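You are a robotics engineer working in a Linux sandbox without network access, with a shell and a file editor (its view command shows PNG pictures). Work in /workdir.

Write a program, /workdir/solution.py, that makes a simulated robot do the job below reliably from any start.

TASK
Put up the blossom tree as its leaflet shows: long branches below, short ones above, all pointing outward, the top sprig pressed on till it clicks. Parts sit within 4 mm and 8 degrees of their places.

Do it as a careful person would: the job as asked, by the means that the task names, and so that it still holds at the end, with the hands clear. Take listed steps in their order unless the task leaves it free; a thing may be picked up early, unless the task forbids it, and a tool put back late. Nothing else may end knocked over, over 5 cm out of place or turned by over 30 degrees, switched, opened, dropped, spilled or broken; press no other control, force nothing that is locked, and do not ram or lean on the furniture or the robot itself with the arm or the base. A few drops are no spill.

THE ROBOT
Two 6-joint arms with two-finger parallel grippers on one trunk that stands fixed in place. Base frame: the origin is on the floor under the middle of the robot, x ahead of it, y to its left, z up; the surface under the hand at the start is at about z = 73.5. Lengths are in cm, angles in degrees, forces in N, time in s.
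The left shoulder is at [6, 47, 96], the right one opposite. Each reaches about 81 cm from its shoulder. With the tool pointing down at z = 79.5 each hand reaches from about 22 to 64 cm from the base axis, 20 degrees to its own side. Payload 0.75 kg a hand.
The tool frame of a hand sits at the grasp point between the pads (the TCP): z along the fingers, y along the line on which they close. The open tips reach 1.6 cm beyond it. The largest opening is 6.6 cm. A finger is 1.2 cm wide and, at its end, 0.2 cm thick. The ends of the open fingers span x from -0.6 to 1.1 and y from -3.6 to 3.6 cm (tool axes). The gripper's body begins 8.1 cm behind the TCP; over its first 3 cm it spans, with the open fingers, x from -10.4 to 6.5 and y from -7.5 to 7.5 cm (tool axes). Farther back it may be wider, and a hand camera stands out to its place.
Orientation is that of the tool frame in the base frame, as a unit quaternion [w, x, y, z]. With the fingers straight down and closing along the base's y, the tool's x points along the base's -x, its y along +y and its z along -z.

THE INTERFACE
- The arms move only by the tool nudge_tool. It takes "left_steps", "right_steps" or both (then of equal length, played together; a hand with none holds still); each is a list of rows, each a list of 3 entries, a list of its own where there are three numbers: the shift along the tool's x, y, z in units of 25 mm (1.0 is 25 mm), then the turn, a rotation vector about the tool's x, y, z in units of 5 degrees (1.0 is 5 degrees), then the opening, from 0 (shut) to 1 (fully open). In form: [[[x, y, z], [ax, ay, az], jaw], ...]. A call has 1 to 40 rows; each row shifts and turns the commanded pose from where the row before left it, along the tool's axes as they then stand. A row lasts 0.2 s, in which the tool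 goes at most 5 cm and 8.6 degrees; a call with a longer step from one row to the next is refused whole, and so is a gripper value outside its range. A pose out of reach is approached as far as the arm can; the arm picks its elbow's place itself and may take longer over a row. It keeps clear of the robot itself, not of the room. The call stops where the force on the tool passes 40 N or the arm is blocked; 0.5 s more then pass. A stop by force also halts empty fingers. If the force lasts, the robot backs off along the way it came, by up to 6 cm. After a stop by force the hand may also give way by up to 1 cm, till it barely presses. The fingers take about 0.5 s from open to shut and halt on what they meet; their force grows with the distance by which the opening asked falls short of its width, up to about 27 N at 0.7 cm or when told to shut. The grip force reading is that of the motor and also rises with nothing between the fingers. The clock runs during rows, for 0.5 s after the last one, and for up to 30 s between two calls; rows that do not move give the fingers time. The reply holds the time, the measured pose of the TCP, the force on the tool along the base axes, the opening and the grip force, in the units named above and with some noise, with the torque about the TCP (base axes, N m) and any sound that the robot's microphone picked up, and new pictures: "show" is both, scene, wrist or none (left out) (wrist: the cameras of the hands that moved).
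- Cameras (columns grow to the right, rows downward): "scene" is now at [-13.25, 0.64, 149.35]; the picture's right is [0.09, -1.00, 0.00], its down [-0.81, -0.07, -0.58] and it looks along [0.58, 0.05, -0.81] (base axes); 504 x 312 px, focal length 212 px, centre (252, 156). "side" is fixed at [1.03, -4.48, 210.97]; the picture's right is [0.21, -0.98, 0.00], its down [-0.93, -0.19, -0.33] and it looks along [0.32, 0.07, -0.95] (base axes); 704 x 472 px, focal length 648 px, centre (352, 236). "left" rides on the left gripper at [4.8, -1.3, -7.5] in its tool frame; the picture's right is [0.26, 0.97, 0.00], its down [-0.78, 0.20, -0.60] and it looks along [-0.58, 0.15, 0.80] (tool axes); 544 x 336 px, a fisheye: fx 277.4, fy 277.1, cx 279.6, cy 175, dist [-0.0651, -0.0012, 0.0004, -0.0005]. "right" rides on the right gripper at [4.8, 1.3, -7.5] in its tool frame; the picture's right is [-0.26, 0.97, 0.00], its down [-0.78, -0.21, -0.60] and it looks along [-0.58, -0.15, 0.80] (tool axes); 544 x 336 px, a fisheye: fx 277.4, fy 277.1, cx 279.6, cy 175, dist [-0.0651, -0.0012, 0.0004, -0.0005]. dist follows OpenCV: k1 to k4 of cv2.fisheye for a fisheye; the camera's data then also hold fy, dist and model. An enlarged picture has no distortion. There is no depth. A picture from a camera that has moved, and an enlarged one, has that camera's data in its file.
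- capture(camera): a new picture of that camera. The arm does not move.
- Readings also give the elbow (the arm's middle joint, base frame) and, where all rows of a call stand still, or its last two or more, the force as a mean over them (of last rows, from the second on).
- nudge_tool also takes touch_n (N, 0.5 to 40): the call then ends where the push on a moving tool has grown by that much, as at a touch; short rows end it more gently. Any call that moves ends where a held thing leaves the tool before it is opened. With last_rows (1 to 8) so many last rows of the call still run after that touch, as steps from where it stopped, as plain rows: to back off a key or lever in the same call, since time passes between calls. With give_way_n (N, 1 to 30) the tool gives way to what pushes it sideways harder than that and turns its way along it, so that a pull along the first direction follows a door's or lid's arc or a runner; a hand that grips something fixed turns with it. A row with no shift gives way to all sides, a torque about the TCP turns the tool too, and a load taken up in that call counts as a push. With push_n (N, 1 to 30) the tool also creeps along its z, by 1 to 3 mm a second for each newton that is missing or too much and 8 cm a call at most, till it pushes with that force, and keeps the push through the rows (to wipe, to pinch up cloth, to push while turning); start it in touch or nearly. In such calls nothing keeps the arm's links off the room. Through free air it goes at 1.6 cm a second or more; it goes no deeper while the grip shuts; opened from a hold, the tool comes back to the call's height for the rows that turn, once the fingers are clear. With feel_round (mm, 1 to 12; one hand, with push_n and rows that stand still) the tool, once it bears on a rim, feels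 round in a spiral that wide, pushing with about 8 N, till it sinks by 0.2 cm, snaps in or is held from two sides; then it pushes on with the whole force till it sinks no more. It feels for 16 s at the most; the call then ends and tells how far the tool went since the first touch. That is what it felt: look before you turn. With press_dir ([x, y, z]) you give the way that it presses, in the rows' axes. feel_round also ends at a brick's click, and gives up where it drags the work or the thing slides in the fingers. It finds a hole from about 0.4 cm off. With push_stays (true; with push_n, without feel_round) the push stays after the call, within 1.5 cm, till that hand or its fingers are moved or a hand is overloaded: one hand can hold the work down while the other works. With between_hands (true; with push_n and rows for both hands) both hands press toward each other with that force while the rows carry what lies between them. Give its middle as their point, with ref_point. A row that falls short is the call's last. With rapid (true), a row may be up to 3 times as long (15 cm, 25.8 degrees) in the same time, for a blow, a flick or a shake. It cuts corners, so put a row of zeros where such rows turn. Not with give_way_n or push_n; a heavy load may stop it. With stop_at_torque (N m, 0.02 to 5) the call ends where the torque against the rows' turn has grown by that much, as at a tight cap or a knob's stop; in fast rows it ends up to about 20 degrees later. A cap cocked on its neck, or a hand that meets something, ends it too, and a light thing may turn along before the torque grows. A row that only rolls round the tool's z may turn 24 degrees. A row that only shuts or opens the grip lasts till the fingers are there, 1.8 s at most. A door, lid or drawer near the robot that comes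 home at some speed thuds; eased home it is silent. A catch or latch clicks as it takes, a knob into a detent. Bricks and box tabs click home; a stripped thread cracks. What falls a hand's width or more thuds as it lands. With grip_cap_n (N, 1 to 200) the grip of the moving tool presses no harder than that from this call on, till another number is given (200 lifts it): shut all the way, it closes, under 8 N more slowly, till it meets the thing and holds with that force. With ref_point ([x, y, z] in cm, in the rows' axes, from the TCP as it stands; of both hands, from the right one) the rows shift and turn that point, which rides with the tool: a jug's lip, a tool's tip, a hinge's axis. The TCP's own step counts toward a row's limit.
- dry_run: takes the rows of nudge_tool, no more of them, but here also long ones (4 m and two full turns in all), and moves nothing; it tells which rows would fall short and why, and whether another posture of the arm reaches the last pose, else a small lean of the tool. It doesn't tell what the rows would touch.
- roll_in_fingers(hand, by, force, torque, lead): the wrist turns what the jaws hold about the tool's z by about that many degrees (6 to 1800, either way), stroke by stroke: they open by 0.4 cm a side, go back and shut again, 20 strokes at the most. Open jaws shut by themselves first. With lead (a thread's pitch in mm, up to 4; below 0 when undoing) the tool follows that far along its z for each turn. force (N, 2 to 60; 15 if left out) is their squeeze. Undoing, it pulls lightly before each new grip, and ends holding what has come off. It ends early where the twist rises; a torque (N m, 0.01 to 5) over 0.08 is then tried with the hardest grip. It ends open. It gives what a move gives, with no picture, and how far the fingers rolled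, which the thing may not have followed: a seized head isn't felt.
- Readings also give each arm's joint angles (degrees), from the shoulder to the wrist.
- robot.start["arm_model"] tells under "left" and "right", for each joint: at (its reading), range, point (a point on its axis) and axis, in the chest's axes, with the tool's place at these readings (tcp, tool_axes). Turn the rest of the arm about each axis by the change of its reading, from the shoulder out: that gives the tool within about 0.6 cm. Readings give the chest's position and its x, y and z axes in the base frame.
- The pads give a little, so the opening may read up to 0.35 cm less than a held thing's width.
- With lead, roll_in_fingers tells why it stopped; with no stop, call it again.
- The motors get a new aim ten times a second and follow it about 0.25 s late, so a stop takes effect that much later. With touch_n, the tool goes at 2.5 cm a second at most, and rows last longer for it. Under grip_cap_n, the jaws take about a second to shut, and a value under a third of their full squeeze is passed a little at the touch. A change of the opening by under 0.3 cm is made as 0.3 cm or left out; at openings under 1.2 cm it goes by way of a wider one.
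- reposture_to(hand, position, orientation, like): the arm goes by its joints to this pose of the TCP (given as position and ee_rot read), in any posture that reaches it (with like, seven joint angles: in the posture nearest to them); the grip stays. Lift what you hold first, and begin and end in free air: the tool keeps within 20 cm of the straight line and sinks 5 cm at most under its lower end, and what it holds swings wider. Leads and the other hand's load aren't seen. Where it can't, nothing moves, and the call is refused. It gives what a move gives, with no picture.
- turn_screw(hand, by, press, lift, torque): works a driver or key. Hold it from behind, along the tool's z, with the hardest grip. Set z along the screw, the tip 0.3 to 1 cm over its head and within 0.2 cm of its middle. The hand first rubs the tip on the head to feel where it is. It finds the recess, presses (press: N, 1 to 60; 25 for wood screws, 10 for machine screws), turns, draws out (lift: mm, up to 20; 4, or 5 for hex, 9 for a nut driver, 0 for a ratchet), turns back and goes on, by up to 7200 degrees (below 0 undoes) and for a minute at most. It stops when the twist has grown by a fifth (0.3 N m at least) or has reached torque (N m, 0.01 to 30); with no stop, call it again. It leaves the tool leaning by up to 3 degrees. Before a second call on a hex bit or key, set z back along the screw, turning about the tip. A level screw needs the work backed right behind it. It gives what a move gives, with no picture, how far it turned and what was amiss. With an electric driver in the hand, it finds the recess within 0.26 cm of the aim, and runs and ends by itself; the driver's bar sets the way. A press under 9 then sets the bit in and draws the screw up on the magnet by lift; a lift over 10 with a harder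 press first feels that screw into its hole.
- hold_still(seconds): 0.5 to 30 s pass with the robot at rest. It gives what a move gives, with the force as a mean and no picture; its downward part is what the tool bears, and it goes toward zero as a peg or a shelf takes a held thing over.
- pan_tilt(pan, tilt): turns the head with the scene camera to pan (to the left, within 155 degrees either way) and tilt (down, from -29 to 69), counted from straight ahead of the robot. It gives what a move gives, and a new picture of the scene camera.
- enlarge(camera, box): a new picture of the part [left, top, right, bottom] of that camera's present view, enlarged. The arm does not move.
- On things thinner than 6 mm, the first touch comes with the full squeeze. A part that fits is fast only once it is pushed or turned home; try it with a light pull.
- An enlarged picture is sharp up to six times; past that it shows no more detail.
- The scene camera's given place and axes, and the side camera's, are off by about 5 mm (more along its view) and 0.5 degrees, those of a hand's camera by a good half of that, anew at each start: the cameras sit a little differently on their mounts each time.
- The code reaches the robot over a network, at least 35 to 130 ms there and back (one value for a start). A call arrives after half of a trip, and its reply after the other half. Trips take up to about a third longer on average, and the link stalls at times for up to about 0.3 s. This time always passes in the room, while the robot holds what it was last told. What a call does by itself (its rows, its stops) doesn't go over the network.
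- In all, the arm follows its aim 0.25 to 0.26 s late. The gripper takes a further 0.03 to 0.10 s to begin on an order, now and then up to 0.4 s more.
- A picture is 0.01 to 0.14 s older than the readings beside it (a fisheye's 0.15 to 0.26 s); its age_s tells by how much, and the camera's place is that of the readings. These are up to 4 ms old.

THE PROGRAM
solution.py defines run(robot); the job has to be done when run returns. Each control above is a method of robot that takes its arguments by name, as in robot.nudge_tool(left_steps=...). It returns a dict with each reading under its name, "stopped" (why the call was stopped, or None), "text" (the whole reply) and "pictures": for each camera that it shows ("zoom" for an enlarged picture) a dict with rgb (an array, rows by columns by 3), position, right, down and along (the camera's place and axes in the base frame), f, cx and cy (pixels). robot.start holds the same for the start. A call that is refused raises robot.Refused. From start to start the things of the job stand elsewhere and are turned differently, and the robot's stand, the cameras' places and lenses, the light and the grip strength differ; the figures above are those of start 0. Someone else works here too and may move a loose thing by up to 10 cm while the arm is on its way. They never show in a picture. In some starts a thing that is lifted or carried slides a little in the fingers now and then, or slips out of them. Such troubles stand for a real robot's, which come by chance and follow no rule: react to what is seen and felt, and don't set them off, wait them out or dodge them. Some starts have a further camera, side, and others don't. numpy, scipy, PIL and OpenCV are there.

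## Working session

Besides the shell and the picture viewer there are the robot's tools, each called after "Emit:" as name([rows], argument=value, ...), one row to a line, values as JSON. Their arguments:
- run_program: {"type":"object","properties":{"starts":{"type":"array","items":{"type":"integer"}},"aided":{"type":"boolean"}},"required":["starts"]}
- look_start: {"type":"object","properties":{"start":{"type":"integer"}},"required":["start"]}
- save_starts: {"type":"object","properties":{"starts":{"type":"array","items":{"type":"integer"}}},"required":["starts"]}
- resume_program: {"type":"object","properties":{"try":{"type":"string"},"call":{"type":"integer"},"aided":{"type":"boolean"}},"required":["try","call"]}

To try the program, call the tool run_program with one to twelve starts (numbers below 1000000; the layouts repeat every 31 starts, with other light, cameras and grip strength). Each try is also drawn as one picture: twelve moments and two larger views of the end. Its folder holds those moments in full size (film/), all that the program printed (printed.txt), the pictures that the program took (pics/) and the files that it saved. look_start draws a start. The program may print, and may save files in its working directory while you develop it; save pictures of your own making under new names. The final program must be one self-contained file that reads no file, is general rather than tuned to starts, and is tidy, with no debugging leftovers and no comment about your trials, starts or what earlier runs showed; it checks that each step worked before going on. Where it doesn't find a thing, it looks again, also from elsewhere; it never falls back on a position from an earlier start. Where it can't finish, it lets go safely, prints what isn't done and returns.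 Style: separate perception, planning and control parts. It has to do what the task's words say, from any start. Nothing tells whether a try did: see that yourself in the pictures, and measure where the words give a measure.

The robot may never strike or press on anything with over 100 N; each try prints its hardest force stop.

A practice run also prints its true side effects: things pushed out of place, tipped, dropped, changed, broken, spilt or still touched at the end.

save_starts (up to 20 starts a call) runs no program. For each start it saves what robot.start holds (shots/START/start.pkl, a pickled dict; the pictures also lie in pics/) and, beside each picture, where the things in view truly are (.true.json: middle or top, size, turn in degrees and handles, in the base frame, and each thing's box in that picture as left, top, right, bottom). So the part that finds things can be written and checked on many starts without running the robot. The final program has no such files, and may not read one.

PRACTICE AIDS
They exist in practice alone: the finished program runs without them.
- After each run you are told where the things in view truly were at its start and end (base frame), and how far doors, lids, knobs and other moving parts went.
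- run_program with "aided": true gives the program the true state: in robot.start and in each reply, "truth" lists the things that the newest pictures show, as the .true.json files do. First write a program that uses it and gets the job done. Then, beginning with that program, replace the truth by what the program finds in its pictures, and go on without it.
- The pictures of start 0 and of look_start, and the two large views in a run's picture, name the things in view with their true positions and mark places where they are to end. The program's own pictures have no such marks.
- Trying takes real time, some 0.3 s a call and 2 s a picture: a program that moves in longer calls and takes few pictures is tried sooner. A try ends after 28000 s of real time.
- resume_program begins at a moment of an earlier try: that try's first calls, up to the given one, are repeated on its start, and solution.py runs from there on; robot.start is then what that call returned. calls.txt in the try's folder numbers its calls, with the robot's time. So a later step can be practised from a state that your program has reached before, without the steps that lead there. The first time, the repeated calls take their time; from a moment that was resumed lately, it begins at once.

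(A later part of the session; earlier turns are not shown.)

Emit:
run_program(starts=[125,126,128,129,72,73,74,44,76,77,78,79])

```text
start 125: the program ran to its end; ended at 1076 s after 569 calls; force stops 0; side effects: none; picture: runs/049_start125/film.png
truly, at the start (base frame, cm): blue glazed pot middle [54.0, -4.1, 77.1], turned -107.0 degrees; tree trunk middle [34.8, -12.1, 79.8], turned -85.0 degrees; long branch middle [36.2, 18.9, 78.8], turned 88.0 degrees; long branch middle [45.4, 18.6, 78.8], turned 88.0 degrees; long branch middle [54.6, 18.4, 78.8], turned 88.0 degrees; long branch middle [63.8, 18.1, 78.8], turned 88.0 degrees; short branch middle [63.9, -21.6, 76.4], turned 143.0 degrees; short branch middle [38.0, -26.0, 75.5], turned 97.0 degrees; short branch middle [53.6, -19.2, 76.3], turned -93.0 degrees; top sprig middle [43.2, -11.5, 75.5], turned -108.0 degrees; blossom tree work board middle [61.1, -1.7, 75.4], turned -92.0 degrees
truly, at the end (base frame, cm): blue glazed pot middle [54.0, -4.1, 77.1], turned -107.0 degrees; tree trunk middle [54.0, -4.2, 85.0], turned -17.0 degrees; long branch middle [44.9, -9.1, 87.4], turned -152.0 degrees; long branch middle [49.1, 5.0, 86.4], turned 118.0 degrees; long branch middle [63.2, 0.8, 87.2], turned 28.0 degrees; long branch middle [59.0, -13.3, 86.6], turned -62.0 degrees; short branch middle [50.3, -8.8, 91.9], turned -127.0 degrees; short branch middle [59.7, -6.1, 91.5], turned -17.0 degrees; short branch middle [53.9, 1.8, 92.3], turned 93.0 degrees; top sprig middle [54.1, -3.9, 95.8], turned 81.0 degrees
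truly, parts that move: red gift box right front ear turns from 90 (shut) to 0 (open) degrees: -0 at the start, -0 to -0 on the way, -0 at the end; red gift box front wall turns from 90 (shut) to 0 (open) degrees: 0 at the start, 0 to 0 on the way, 0 at the end; red gift box left front ear turns from 90 (shut) to 0 (open) degrees: -0 at the start, -0 to -0 on the way, -0 at the end
DONE
off 0.00/0.0 0.00/0.0 0.00/0.0 0.00/0.0 0.00/0.0 0.00/0.0 0.00/0.0 0.00/0.0 cpu 109 wall 1509

start 126: the program ran to its end; ended at 799 s after 467 calls; force stops 0; side effects: none; picture: runs/049_start126/film.png
truly, at the start (base frame, cm): blue glazed pot middle [53.9, 2.0, 77.1], turned -90.0 degrees; tree trunk middle [40.3, -4.2, 82.7], turned -148.0 degrees; long branch middle [32.2, 27.3, 75.5], turned 105.0 degrees; long branch middle [42.2, 25.7, 75.4], turned -69.0 degrees; long branch middle [52.9, 22.0, 78.8], turned 90.0 degrees; long branch middle [63.6, 26.9, 75.5], turned 89.0 degrees; short branch middle [38.2, -17.9, 76.4], turned 77.0 degrees; short branch middle [60.5, -26.1, 75.9], turned -84.0 degrees; short branch middle [48.6, -10.3, 76.4], turned -117.0 degrees; top sprig middle [43.7, -20.7, 75.5], turned -12.0 degrees; blossom tree work board middle [59.9, 2.0, 75.4], turned -90.0 degrees
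truly, at the end (base frame, cm): blue glazed pot middle [50.8, 4.3, 77.1], turned -90.0 degrees; tree trunk middle [50.8, 4.3, 85.0], turned 90.0 degrees; long branch middle [58.1, 11.7, 86.6], turned 45.0 degrees; long branch middle [43.5, -3.1, 86.4], turned -135.0 degrees; long branch middle [43.4, 11.6, 87.2], turned 135.0 degrees; long branch middle [58.2, -3.0, 87.4], turned -45.0 degrees; short branch middle [56.3, 2.1, 91.9], turned -20.0 degrees; short branch middle [45.1, 2.4, 92.3], turned -160.0 degrees; short branch middle [51.0, 10.3, 91.5], turned 90.0 degrees; top sprig middle [50.5, 4.3, 95.8], turned 169.0 degrees
truly, parts that move: red gift box front wall turns from 90 (shut) to 0 (open) degrees: 0 at the start, 0 to 0 on the way, 0 at the end; red gift box left front ear turns from 90 (shut) to 0 (open) degrees: -0 at the start, -0 to -0 on the way, -0 at the end; red gift box right front ear turns from 90 (shut) to 0 (open) degrees: -0 at the start, -0 to -0 on the way, -0 at the end
Setback: the tree is not where it was slid to.
DONE
off 0.00/0.0 0.00/0.0 0.00/0.0 0.00/0.0 0.00/0.0 0.00/0.0 0.00/0.0 0.00/0.0 cpu 114 wall 1141

start 128: the program ran to its end; ended at 1135 s after 606 calls; force stops 0; side effects: none; picture: runs/049_start128/film.png
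truly, at the start (base frame, cm): blue glazed pot middle [56.6, -32.9, 77.1], turned -120.0 degrees; tree trunk middle [43.1, -8.2, 82.9], turned -89.0 degrees; long branch middle [37.1, 8.0, 75.4], turned -99.0 degrees; long branch middle [50.0, 11.8, 78.8], turned 91.0 degrees; long branch middle [59.2, 12.0, 78.8], turned 91.0 degrees; long branch middle [68.4, 12.1, 78.8], turned 91.0 degrees; short branch middle [41.3, -20.3, 75.8], turned 41.0 degrees; short branch middle [42.0, -39.6, 75.5], turned -114.0 degrees; short branch middle [76.1, -33.9, 76.0], turned 105.0 degrees; top sprig middle [51.2, -16.2, 75.5], turned 180.0 degrees; blossom tree work board middle [66.6, -7.9, 75.4], turned -89.0 degrees
truly, at the end (base frame, cm): blue glazed pot middle [56.7, -32.9, 77.1], turned -120.0 degrees; tree trunk middle [56.7, -32.9, 85.0], turned 59.0 degrees; long branch middle [54.2, -22.8, 87.2], turned 104.0 degrees; long branch middle [59.2, -43.0, 87.4], turned -76.0 degrees; long branch middle [46.6, -35.4, 86.4], turned -166.0 degrees; long branch middle [66.8, -30.4, 86.6], turned 14.0 degrees; short branch middle [60.0, -27.9, 91.5], turned 59.0 degrees; short branch middle [50.9, -31.5, 92.3], turned 169.0 degrees; short branch middle [60.2, -37.7, 91.9], turned -51.0 degrees; top sprig middle [56.4, -32.9, 95.8], turned -174.0 degrees
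truly, parts that move: red gift box front wall turns from 90 (shut) to 0 (open) degrees: 0 at the start, 0 to 0 on the way, 0 at the end; red gift box right front ear turns from 90 (shut) to 0 (open) degrees: -0 at the start, -0 to -0 on the way, -0 at the end; red gift box left front ear turns from 90 (shut) to 0 (open) degrees: -0 at the start, -0 to -0 on the way, -0 at the end; red gift box left outer wall turns from 90 (shut) to 0 (open) degrees: 0 at the start, 0 to 0 on the way, 0 at the end; red gift box left wall top turns from 90 (shut) to 0 (open) degrees: -0 at the start, -0 to -0 on the way, -0 at the end
Setback: the right arm stopped: stopped in row 6 (right hand): the held thing left the tool; the commanded pose is now the measured one.
DONE
off 0.00/0.0 0.00/0.0 0.00/0.0 0.00/0.0 0.00/0.0 0.00/0.0 0.00/0.0 0.00/0.0 cpu 110 wall 1517

start 129: the program ran to its end; ended at 1138 s after 684 calls; force stops 0; side effects: none; picture: runs/049_start129/film.png
truly, at the start (base frame, cm): blue glazed pot middle [54.2, -8.7, 77.1], turned -89.0 degrees; tree trunk middle [34.9, -16.2, 82.7], turned 148.0 degrees; long branch middle [34.3, 10.8, 78.8], turned 91.0 degrees; long branch middle [44.3, 8.3, 76.5], turned 87.0 degrees; long branch middle [53.9, 16.9, 75.4], turned -100.0 degrees; long branch middle [61.9, 11.3, 78.8], turned 91.0 degrees; short branch middle [61.2, -29.9, 76.4], turned -6.0 degrees; short branch middle [42.3, -27.5, 75.9], turned -157.0 degrees; short branch middle [40.8, -39.1, 75.9], turned -108.0 degrees; top sprig middle [45.6, -11.6, 75.5], turned -23.0 degrees; blossom tree work board middle [60.2, -8.6, 75.4], turned -89.0 degrees
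truly, at the end (base frame, cm): blue glazed pot middle [54.4, -8.8, 77.1], turned -90.0 degrees; tree trunk middle [54.4, -8.8, 85.0], turned 89.0 degrees; long branch middle [47.1, -1.3, 87.2], turned 134.0 degrees; long branch middle [61.6, -16.3, 87.4], turned -46.0 degrees; long branch middle [46.9, -16.0, 86.4], turned -136.0 degrees; long branch middle [61.9, -1.5, 86.6], turned 44.0 degrees; short branch middle [48.7, -10.5, 92.3], turned -161.0 degrees; short branch middle [54.7, -2.8, 91.5], turned 89.0 degrees; short branch middle [59.9, -11.2, 91.9], turned -21.0 degrees; top sprig middle [54.1, -8.8, 95.8], turned 172.0 degrees
truly, parts that move: red gift box right front ear turns from 90 (shut) to 0 (open) degrees: -0 at the start, -0 to -0 on the way, -0 at the end; red gift box left front ear turns from 90 (shut) to 0 (open) degrees: -0 at the start, -0 to -0 on the way, -0 at the end; red gift box front wall turns from 90 (shut) to 0 (open) degrees: 0 at the start, 0 to 0 on the way, 0 at the end
Setback: the left arm stopped: stopped in row 11 (left hand): the held thing left the tool; the commanded pose is now the measured one.
Setback: the left arm can't reach that far.
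Setback: the sprig does not go in.
DONE
off 0.00/0.0 0.00/0.0 0.00/0.0 0.00/0.0 0.00/0.0 0.00/0.0 0.00/0.0 0.00/0.0 cpu 123 wall 1627

start 72: the program ran to its end; ended at 849 s after 513 calls; force stops 0; side effects: none; picture: runs/049_start72/film.png
truly, at the start (base frame, cm): blue glazed pot middle [54.8, 5.0, 77.1], turned -98.0 degrees; tree trunk middle [31.4, -9.3, 82.7], turned 86.0 degrees; long branch middle [34.4, 6.9, 76.0], turned -42.0 degrees; long branch middle [40.2, 29.9, 75.4], turned -98.0 degrees; long branch middle [48.6, 19.2, 78.8], turned 90.0 degrees; long branch middle [57.8, 19.2, 78.8], turned 90.0 degrees; short branch middle [37.5, -30.1, 75.3], turned -160.0 degrees; short branch middle [46.3, -15.7, 77.0], turned -16.0 degrees; short branch middle [46.5, -30.8, 75.5], turned 3.0 degrees; top sprig middle [53.6, -11.3, 75.5], turned -116.0 degrees; blossom tree work board middle [55.7, -0.7, 75.4], turned -90.0 degrees; blossom tree leaflet middle [75.6, -0.7, 87.7], turned -90.0 degrees
truly, at the end (base frame, cm): blue glazed pot middle [54.8, 4.9, 77.1], turned -98.0 degrees; tree trunk middle [54.8, 4.9, 85.0], turned 80.0 degrees; long branch middle [60.8, -3.6, 87.4], turned -55.0 degrees; long branch middle [46.3, -1.1, 86.4], turned -145.0 degrees; long branch middle [48.8, 13.5, 87.2], turned 125.0 degrees; long branch middle [63.3, 10.9, 86.6], turned 35.0 degrees; short branch middle [59.8, 1.8, 91.9], turned -30.0 degrees; short branch middle [56.0, 10.8, 91.5], turned 80.0 degrees; short branch middle [48.9, 4.1, 92.3], turned -170.0 degrees; top sprig middle [54.5, 4.9, 95.8], turned -175.0 degrees
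DONE
off 0.00/0.0 0.00/0.0 0.00/0.0 0.00/0.0 0.00/0.0 0.00/0.0 0.00/0.0 0.00/0.0 cpu 91 wall 1261

start 73: the program ran to its end; ended at 908 s after 493 calls; force stops 0; side effects: none; picture: runs/049_start73/film.png
truly, at the start (base frame, cm): blue glazed pot middle [54.2, -9.9, 77.1], turned -90.0 degrees; tree trunk middle [36.6, -4.0, 82.7], turned -67.0 degrees; long branch middle [34.7, 10.0, 78.8], turned 90.0 degrees; long branch middle [43.9, 10.0, 78.8], turned 90.0 degrees; long branch middle [53.1, 10.0, 78.8], turned 90.0 degrees; long branch middle [61.5, 10.4, 77.0], turned -96.0 degrees; short branch middle [32.6, -28.7, 76.4], turned -161.0 degrees; short branch middle [38.2, -23.9, 76.4], turned -16.0 degrees; short branch middle [56.7, -31.1, 76.4], turned 49.0 degrees; top sprig middle [63.9, -27.4, 75.5], turned 3.0 degrees; blossom tree work board middle [60.2, -9.9, 75.4], turned -90.0 degrees
truly, at the end (base frame, cm): blue glazed pot middle [54.2, -9.9, 77.1], turned -90.0 degrees; tree trunk middle [54.2, -9.9, 85.0], turned 2.0 degrees; long branch middle [46.6, -2.8, 86.4], turned 137.0 degrees; long branch middle [61.3, -2.3, 87.2], turned 47.0 degrees; long branch middle [61.8, -17.1, 86.6], turned -43.0 degrees; long branch middle [47.1, -17.6, 87.4], turned -133.0 degrees; short branch middle [60.2, -10.0, 91.5], turned 2.0 degrees; short branch middle [52.1, -15.5, 91.9], turned -108.0 degrees; short branch middle [52.2, -4.3, 92.3], turned 112.0 degrees; top sprig middle [54.2, -9.7, 95.8], turned 80.0 degrees
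truly, parts that move: red gift box left front ear turns from 90 (shut) to 0 (open) degrees: -0 at the start, -0 to -0 on the way, -0 at the end; red gift box front wall turns from 90 (shut) to 0 (open) degrees: 0 at the start, 0 to 0 on the way, 0 at the end; red gift box right front ear turns from 90 (shut) to 0 (open) degrees: -0 at the start, -0 to -0 on the way, -0 at the end
DONE
off 0.00/0.0 0.00/0.0 0.00/0.0 0.00/0.0 0.00/0.0 0.00/0.0 0.00/0.0 0.00/0.0 cpu 89 wall 1262

start 74: the program ran to its end; ended at 1574 s after 761 calls; force stops 0; side effects: none; picture: runs/049_start74/film.png
truly, at the start (base frame, cm): blue glazed pot middle [48.5, 0.8, 77.1], turned 91.0 degrees; tree trunk middle [32.8, -0.5, 82.7], turned 69.0 degrees; long branch middle [33.5, 32.6, 75.1], turned -149.0 degrees; long branch middle [39.7, 14.1, 78.8], turned 90.0 degrees; long branch middle [48.9, 14.2, 78.8], turned 90.0 degrees; long branch middle [58.1, 14.3, 78.8], turned 90.0 degrees; short branch middle [50.2, -19.5, 76.0], turned -46.0 degrees; short branch middle [44.0, -13.4, 76.4], turned 13.0 degrees; short branch middle [51.6, -39.9, 75.1], turned -55.0 degrees; top sprig middle [62.3, -17.1, 75.5], turned 93.0 degrees
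truly, at the end (base frame, cm): blue glazed pot middle [48.3, 0.9, 77.1], turned 92.0 degrees; tree trunk middle [48.3, 0.9, 85.0], turned 2.0 degrees; long branch middle [41.2, -6.7, 87.4], turned -133.0 degrees; long branch middle [55.4, 8.5, 87.2], turned 47.0 degrees; long branch middle [55.9, -6.2, 86.6], turned -43.0 degrees; long branch middle [40.7, 8.0, 86.4], turned 137.0 degrees; short branch middle [46.2, -4.7, 91.9], turned -108.0 degrees; short branch middle [54.3, 0.8, 91.5], turned 2.0 degrees; short branch middle [46.3, 6.5, 92.3], turned 112.0 degrees; top sprig middle [48.2, 1.2, 95.8], turned 107.0 degrees
Setback: the left hand was held up on its way.
Setback: the left hand was held up on its way.
DONE
off 0.00/0.0 0.00/0.0 0.00/0.0 0.00/0.0 0.00/0.0 0.00/0.0 0.00/0.0 0.00/0.0 cpu 338 wall 2040

start 44: the program ran to its end; ended at 923 s after 530 calls; force stops 0; side effects: none; picture: runs/049_start44/film.png
truly, at the start (base frame, cm): blue glazed pot middle [60.2, -7.2, 77.1], turned -3.0 degrees; tree trunk middle [41.0, -5.9, 82.7], turned -159.0 degrees; long branch middle [33.1, 19.9, 75.4], turned -119.0 degrees; long branch middle [42.4, 25.6, 75.3], turned 69.0 degrees; long branch middle [53.6, 7.1, 75.9], turned 97.0 degrees; long branch middle [63.9, 25.0, 75.8], turned 125.0 degrees; short branch middle [36.6, -24.6, 76.4], turned 86.0 degrees; short branch middle [43.8, -20.6, 78.7], turned -88.0 degrees; short branch middle [52.3, -20.4, 78.7], turned -88.0 degrees; top sprig middle [38.4, 5.0, 75.5], turned 92.0 degrees; blossom tree work board middle [59.9, -1.5, 75.4], turned -88.0 degrees
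truly, at the end (base frame, cm): blue glazed pot middle [52.8, -8.2, 77.1], turned -4.0 degrees; tree trunk middle [52.8, -8.2, 85.0], turned 86.0 degrees; long branch middle [59.7, -16.0, 87.4], turned -49.0 degrees; long branch middle [45.0, -15.0, 86.4], turned -139.0 degrees; long branch middle [60.7, -1.3, 86.6], turned 41.0 degrees; long branch middle [46.0, -0.3, 87.2], turned 131.0 degrees; short branch middle [47.0, -9.6, 92.3], turned -164.0 degrees; short branch middle [58.2, -10.8, 91.9], turned -24.0 degrees; short branch middle [53.5, -2.2, 91.5], turned 86.0 degrees; top sprig middle [52.6, -8.1, 95.8], turned 175.0 degrees
truly, parts that move: red gift box right front ear turns from 90 (shut) to 0 (open) degrees: -0 at the start, -0 to -0 on the way, -0 at the end; red gift box front wall turns from 90 (shut) to 0 (open) degrees: 0 at the start, 0 to 0 on the way, 0 at the end; red gift box left front ear turns from 90 (shut) to 0 (open) degrees: -0 at the start, -0 to -0 on the way, -0 at the end
Setback: the sprig has moved.
DONE
off 0.00/0.0 0.00/0.0 0.00/0.0 0.00/0.0 0.00/0.0 0.00/0.0 0.00/0.0 0.00/0.0 cpu 133 wall 1336

start 76: the program ran to its end; ended at 946 s after 554 calls; force stops 0; side effects: none; picture: runs/049_start76/film.png
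truly, at the start (base frame, cm): blue glazed pot middle [50.6, 6.6, 77.1], turned 75.0 degrees; tree trunk middle [34.1, -3.3, 82.7], turned -8.0 degrees; long branch middle [30.9, 21.5, 76.5], turned 77.0 degrees; long branch middle [40.4, 23.8, 78.8], turned 88.0 degrees; long branch middle [49.6, 23.4, 78.8], turned 88.0 degrees; long branch middle [60.6, 30.3, 75.4], turned 42.0 degrees; short branch middle [33.8, -19.2, 76.4], turned 125.0 degrees; short branch middle [39.2, 8.4, 76.4], turned 115.0 degrees; short branch middle [50.2, -36.5, 75.0], turned 17.0 degrees; top sprig middle [52.1, -14.6, 75.5], turned -37.0 degrees; blossom tree work board middle [56.0, 3.2, 75.4], turned -92.0 degrees
truly, at the end (base frame, cm): blue glazed pot middle [50.6, 6.6, 77.1], turned 75.0 degrees; tree trunk middle [50.6, 6.6, 85.0], turned 76.0 degrees; long branch middle [56.0, -2.4, 87.4], turned -59.0 degrees; long branch middle [59.6, 11.9, 86.6], turned 31.0 degrees; long branch middle [45.3, 15.5, 87.2], turned 121.0 degrees; long branch middle [41.7, 1.2, 86.4], turned -149.0 degrees; short branch middle [55.4, 3.0, 91.9], turned -34.0 degrees; short branch middle [52.3, 12.3, 91.5], turned 76.0 degrees; short branch middle [44.7, 6.2, 92.3], turned -174.0 degrees; top sprig middle [50.4, 6.6, 95.8], turned 171.0 degrees
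Setback: the short does not go in.
Setback: the left arm did not get where it was sent.
DONE
off 0.00/0.0 0.00/0.0 0.00/0.0 0.00/0.0 0.00/0.0 0.00/0.0 0.00/0.0 0.00/0.0 cpu 104 wall 1371

start 77: the program ran to its end; ended at 929 s after 500 calls; force stops 0; side effects: none; picture: runs/049_start77/film.png
truly, at the start (base frame, cm): blue glazed pot middle [53.8, -0.9, 77.1], turned -90.0 degrees; tree trunk middle [40.6, -6.4, 82.7], turned -4.0 degrees; long branch middle [34.4, 19.0, 78.8], turned 90.0 degrees; long branch middle [43.6, 19.0, 78.8], turned 90.0 degrees; long branch middle [52.8, 19.0, 78.8], turned 90.0 degrees; long branch middle [67.1, 32.6, 75.1], turned -56.0 degrees; short branch middle [50.0, -33.4, 74.9], turned 168.0 degrees; short branch middle [41.4, -34.3, 75.5], turned 100.0 degrees; short branch middle [31.4, -0.3, 75.9], turned 131.0 degrees; top sprig middle [60.3, -12.9, 75.5], turned 79.0 degrees; blossom tree work board middle [59.8, -1.0, 75.4], turned -90.0 degrees
truly, at the end (base frame, cm): blue glazed pot middle [50.6, 1.6, 77.1], turned -71.0 degrees; tree trunk middle [50.6, 1.6, 85.0], turned 17.0 degrees; long branch middle [55.4, 10.8, 87.2], turned 62.0 degrees; long branch middle [45.7, -7.7, 87.4], turned -118.0 degrees; long branch middle [41.3, 6.4, 86.4], turned 152.0 degrees; long branch middle [59.8, -3.3, 86.6], turned -28.0 degrees; short branch middle [47.1, 6.4, 92.3], turned 127.0 degrees; short branch middle [50.0, -4.4, 91.9], turned -93.0 degrees; short branch middle [56.3, 3.1, 91.5], turned 17.0 degrees; top sprig middle [50.5, 1.8, 95.8], turned 107.0 degrees
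truly, parts that move: red gift box right front ear turns from 90 (shut) to 0 (open) degrees: -0 at the start, -0 to -0 on the way, -0 at the end; red gift box left front ear turns from 90 (shut) to 0 (open) degrees: -0 at the start, -0 to -0 on the way, -0 at the end; red gift box front wall turns from 90 (shut) to 0 (open) degrees: 0 at the start, 0 to 0 on the way, 0 at the end
DONE
off 0.00/0.0 0.00/0.0 0.00/0.0 0.00/0.0 0.00/0.0 0.00/0.0 0.00/0.0 0.00/0.0 cpu 140 wall 1359

start 78: the program ran to its end; ended at 977 s after 584 calls; force stops 0; side effects: none; picture: runs/049_start78/film.png
truly, at the start (base frame, cm): blue glazed pot middle [61.3, -14.6, 77.1], turned -23.0 degrees; tree trunk middle [40.4, -10.2, 82.7], turned 11.0 degrees; long branch middle [36.0, 16.6, 78.8], turned 88.0 degrees; long branch middle [46.0, 20.8, 75.6], turned 103.0 degrees; long branch middle [54.4, 16.0, 78.8], turned 88.0 degrees; long branch middle [54.8, 27.9, 75.1], turned -36.0 degrees; short branch middle [32.6, -30.0, 76.3], turned -29.0 degrees; short branch middle [52.8, 1.7, 76.4], turned 86.0 degrees; short branch middle [36.7, 1.3, 76.4], turned 38.0 degrees; top sprig middle [50.9, -32.1, 75.2], turned -26.0 degrees; blossom tree work board middle [60.9, -4.1, 75.4], turned -92.0 degrees
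truly, at the end (base frame, cm): blue glazed pot middle [51.8, -9.1, 77.1], turned -22.0 degrees; tree trunk middle [51.8, -9.1, 85.0], turned -22.0 degrees; long branch middle [47.7, 0.5, 86.4], turned 113.0 degrees; long branch middle [55.8, -18.7, 86.6], turned -67.0 degrees; long branch middle [61.4, -5.0, 87.2], turned 23.0 degrees; long branch middle [42.2, -13.1, 87.4], turned -157.0 degrees; short branch middle [47.6, -13.3, 91.9], turned -132.0 degrees; short branch middle [52.2, -3.1, 92.3], turned 88.0 degrees; short branch middle [57.2, -11.5, 91.5], turned -22.0 degrees; top sprig middle [51.9, -8.9, 95.8], turned 45.0 degrees
truly, parts that move: red gift box front wall turns from 90 (shut) to 0 (open) degrees: 0 at the start, 0 to 0 on the way, 0 at the end; red gift box left front ear turns from 90 (shut) to 0 (open) degrees: -0 at the start, -0 to -0 on the way, -0 at the end; red gift box right front ear turns from 90 (shut) to 0 (open) degrees: -0 at the start, -0 to -0 on the way, -0 at the end
Setback: the tree is not where it was slid to.
Setback: the left arm stopped: stopped in row 6 (left hand): the held thing left the tool; the commanded pose is now the measured one.
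DONE
off 0.00/0.0 0.00/0.0 0.00/0.0 0.00/0.0 0.00/0.0 0.00/0.0 0.00/0.0 0.00/0.0 cpu 131 wall 1453

start 79: the program ran to its end; ended at 740 s after 428 calls; force stops 0; side effects: none; picture: runs/049_start79/film.png
truly, at the start (base frame, cm): blue glazed pot middle [53.7, -4.5, 77.1], turned -105.0 degrees; tree trunk middle [35.6, -7.5, 82.7], turned -13.0 degrees; long branch middle [33.0, 24.6, 75.3], turned 77.0 degrees; long branch middle [35.8, 6.6, 76.0], turned 169.0 degrees; long branch middle [46.6, 25.6, 75.3], turned 103.0 degrees; long branch middle [61.1, 18.3, 78.8], turned 92.0 degrees; short branch middle [42.1, -33.7, 75.5], turned -9.0 degrees; short branch middle [52.3, -27.0, 75.9], turned -117.0 degrees; short branch middle [52.7, -22.4, 76.0], turned 147.0 degrees; top sprig middle [47.1, 7.6, 75.5], turned -99.0 degrees; blossom tree work board middle [59.9, -1.7, 75.4], turned -88.0 degrees
truly, at the end (base frame, cm): blue glazed pot middle [53.7, -4.5, 77.1], turned -105.0 degrees; tree trunk middle [53.7, -4.5, 85.0], turned -13.0 degrees; long branch middle [48.2, 4.3, 86.4], turned 122.0 degrees; long branch middle [59.2, -13.4, 86.6], turned -58.0 degrees; long branch middle [44.8, -10.0, 87.4], turned -148.0 degrees; long branch middle [62.5, 1.0, 87.2], turned 32.0 degrees; short branch middle [59.5, -6.1, 91.5], turned -13.0 degrees; short branch middle [53.2, 1.4, 92.3], turned 97.0 degrees; short branch middle [50.2, -9.4, 91.9], turned -123.0 degrees; top sprig middle [53.8, -4.3, 95.8], turned 66.0 degrees
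truly, parts that move: red gift box right front ear turns from 90 (shut) to 0 (open) degrees: -0 at the start, -0 to -0 on the way, -0 at the end; red gift box front wall turns from 90 (shut) to 0 (open) degrees: 0 at the start, 0 to 0 on the way, 0 at the end; red gift box left front ear turns from 90 (shut) to 0 (open) degrees: -0 at the start, -0 to -0 on the way, -0 at the end
DONE
off 0.00/0.0 0.00/0.0 0.00/0.0 0.00/0.0 0.00/0.0 0.00/0.0 0.00/0.0 0.00/0.0 cpu 97 wall 1146
```

```bash
cd /workdir; grep -E "SETBACK|pick_up|draw_out|hand_over|insert|lay_down|slide_tree|poke |push_in|revisit|search|heard|!!|---- step" runs/049_start74/log.txt | cut -c1-110 | awk '/---- step/{c=$NF; next} {print $0, "  cpu", c}'; grep -B6 "held up" runs/049_start74/log.txt | cut -c1-150
```

```text
[81 174s] pick_up trunk right site0 cost 0.2   cpu 7
[89 195s]  slide pick_up [-0.29 -0.1   0.44] 0.6d F [-0.1, -0.7, -6.1]   cpu 7
[91 195s] insert trunk  [ 43  45  45  19  65 142]   cpu 53
[127 249s] pick_up long left site0 cost 24.2   cpu 55
[133 265s]  draw_out long   cpu 55
[141 272s] lay_down long   cpu 55
[164 335s] pick_up long left site0 cost 25.0   cpu 75
[170 351s]  draw_out long   cpu 75
[173 355s]   SETBACK the left hand was held up on its way   cpu 75
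[201 412s] pick_up long left site2 cost 27.4   cpu 93
[208 430s]  draw_out long   cpu 93
[212 453s]   SETBACK the left hand was held up on its way   cpu 93
[240 512s] pick_up long left site0 cost 26.2   cpu 112
[246 532s]  draw_out long   cpu 112
[254 539s] lay_down long   cpu 112
[276 603s] pick_up short right site-1R cost 29.8   cpu 136
[288 633s] lay_down short   cpu 136
[314 689s] pick_up long left site2 cost 4.3   cpu 160
[320 707s]  draw_out long   cpu 160
[328 736s] insert long  [ 56  41  62 155 -72  16]   cpu 182
[363 796s] pick_up long left site2 cost 1.4   cpu 185
[372 816s] insert long  [ 59  50  43 -18  69 -68]   cpu 199
[410 888s] pick_up long left site2 cost 1.3   cpu 202
[421 914s] insert long  [42 50 42 -4 72 91]   cpu 217
[457 976s] pick_up long left site1 cost 7.0   cpu 220
[467 996s] hand_over long site3 [ 58  45  54  32  63 132] [ 26   1 131  82  48 152]   cpu 236
[481 1019s] insert long  [  41   40   65    1   43 -104]   cpu 237
[519 1096s] pick_up short right site2 cost 3.8   cpu 239
[529 1120s] insert short  [ 64  39  69 117 -67   2]   cpu 257
[566 1186s] pick_up short right site1 cost 5.2   cpu 260
[575 1205s] hand_over short site2 [ 64  33 128  28 -60 139] [62 44 49 -3 81 12]   cpu 269
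[590 1237s] insert short  [  46   48   41   -8   63 -136]   cpu 270
[627 1300s] pick_up short right site1 cost 7.7   cpu 273
[636 1316s] hand_over short site2 [ 29  40 110 -89 -71 -10] [ 65  38 117   2 -60  27]   cpu 279
[651 1346s] insert short  [ 66  41  78  96 -73  13]   cpu 280
[687 1411s] pick_up sprig right site0 cost 25.1   cpu 284
[694 1434s]  slide pick_up [-0.39  0.17  0.35] 0.7d F [3.8, 2.0, -4.0]   cpu 284
[696 1434s] lay_down sprig   cpu 301
[718 1494s] pick_up sprig right site0 cost 1.7   cpu 314
[729 1526s] insert sprig  [ 60  36  72 -62  46  85]   cpu 335
[746 1556s]   !! nudge_tool None heard: snap   cpu 335
[168 346s]  slide come_up [-0.07 -0.09 -0.01] 0.4d F [-6.8, 3.6, 2.0]
[169 349s]  shut left 1.42 9.5
[170 351s]  shut left 1.42 10.0
[170 351s]  draw_out long
[172 354s]   force left [13.6, -9.6, -13.4] follow
[173 355s]   force left [15.0, -10.6, -14.7] follow
[173 355s]   SETBACK the left hand was held up on its way
--
[208 430s]  shut left 1.34 9.7
[208 430s]  draw_out long
[209 436s]   force left [13.2, -9.0, -7.3] follow
[210 442s]   force left [15.3, -8.4, -7.4] follow
[211 447s]   force left [13.7, -8.9, -7.5] follow
[212 453s]   force left [19.3, -11.0, -11.7] follow
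[212 453s]   SETBACK the left hand was held up on its way
```

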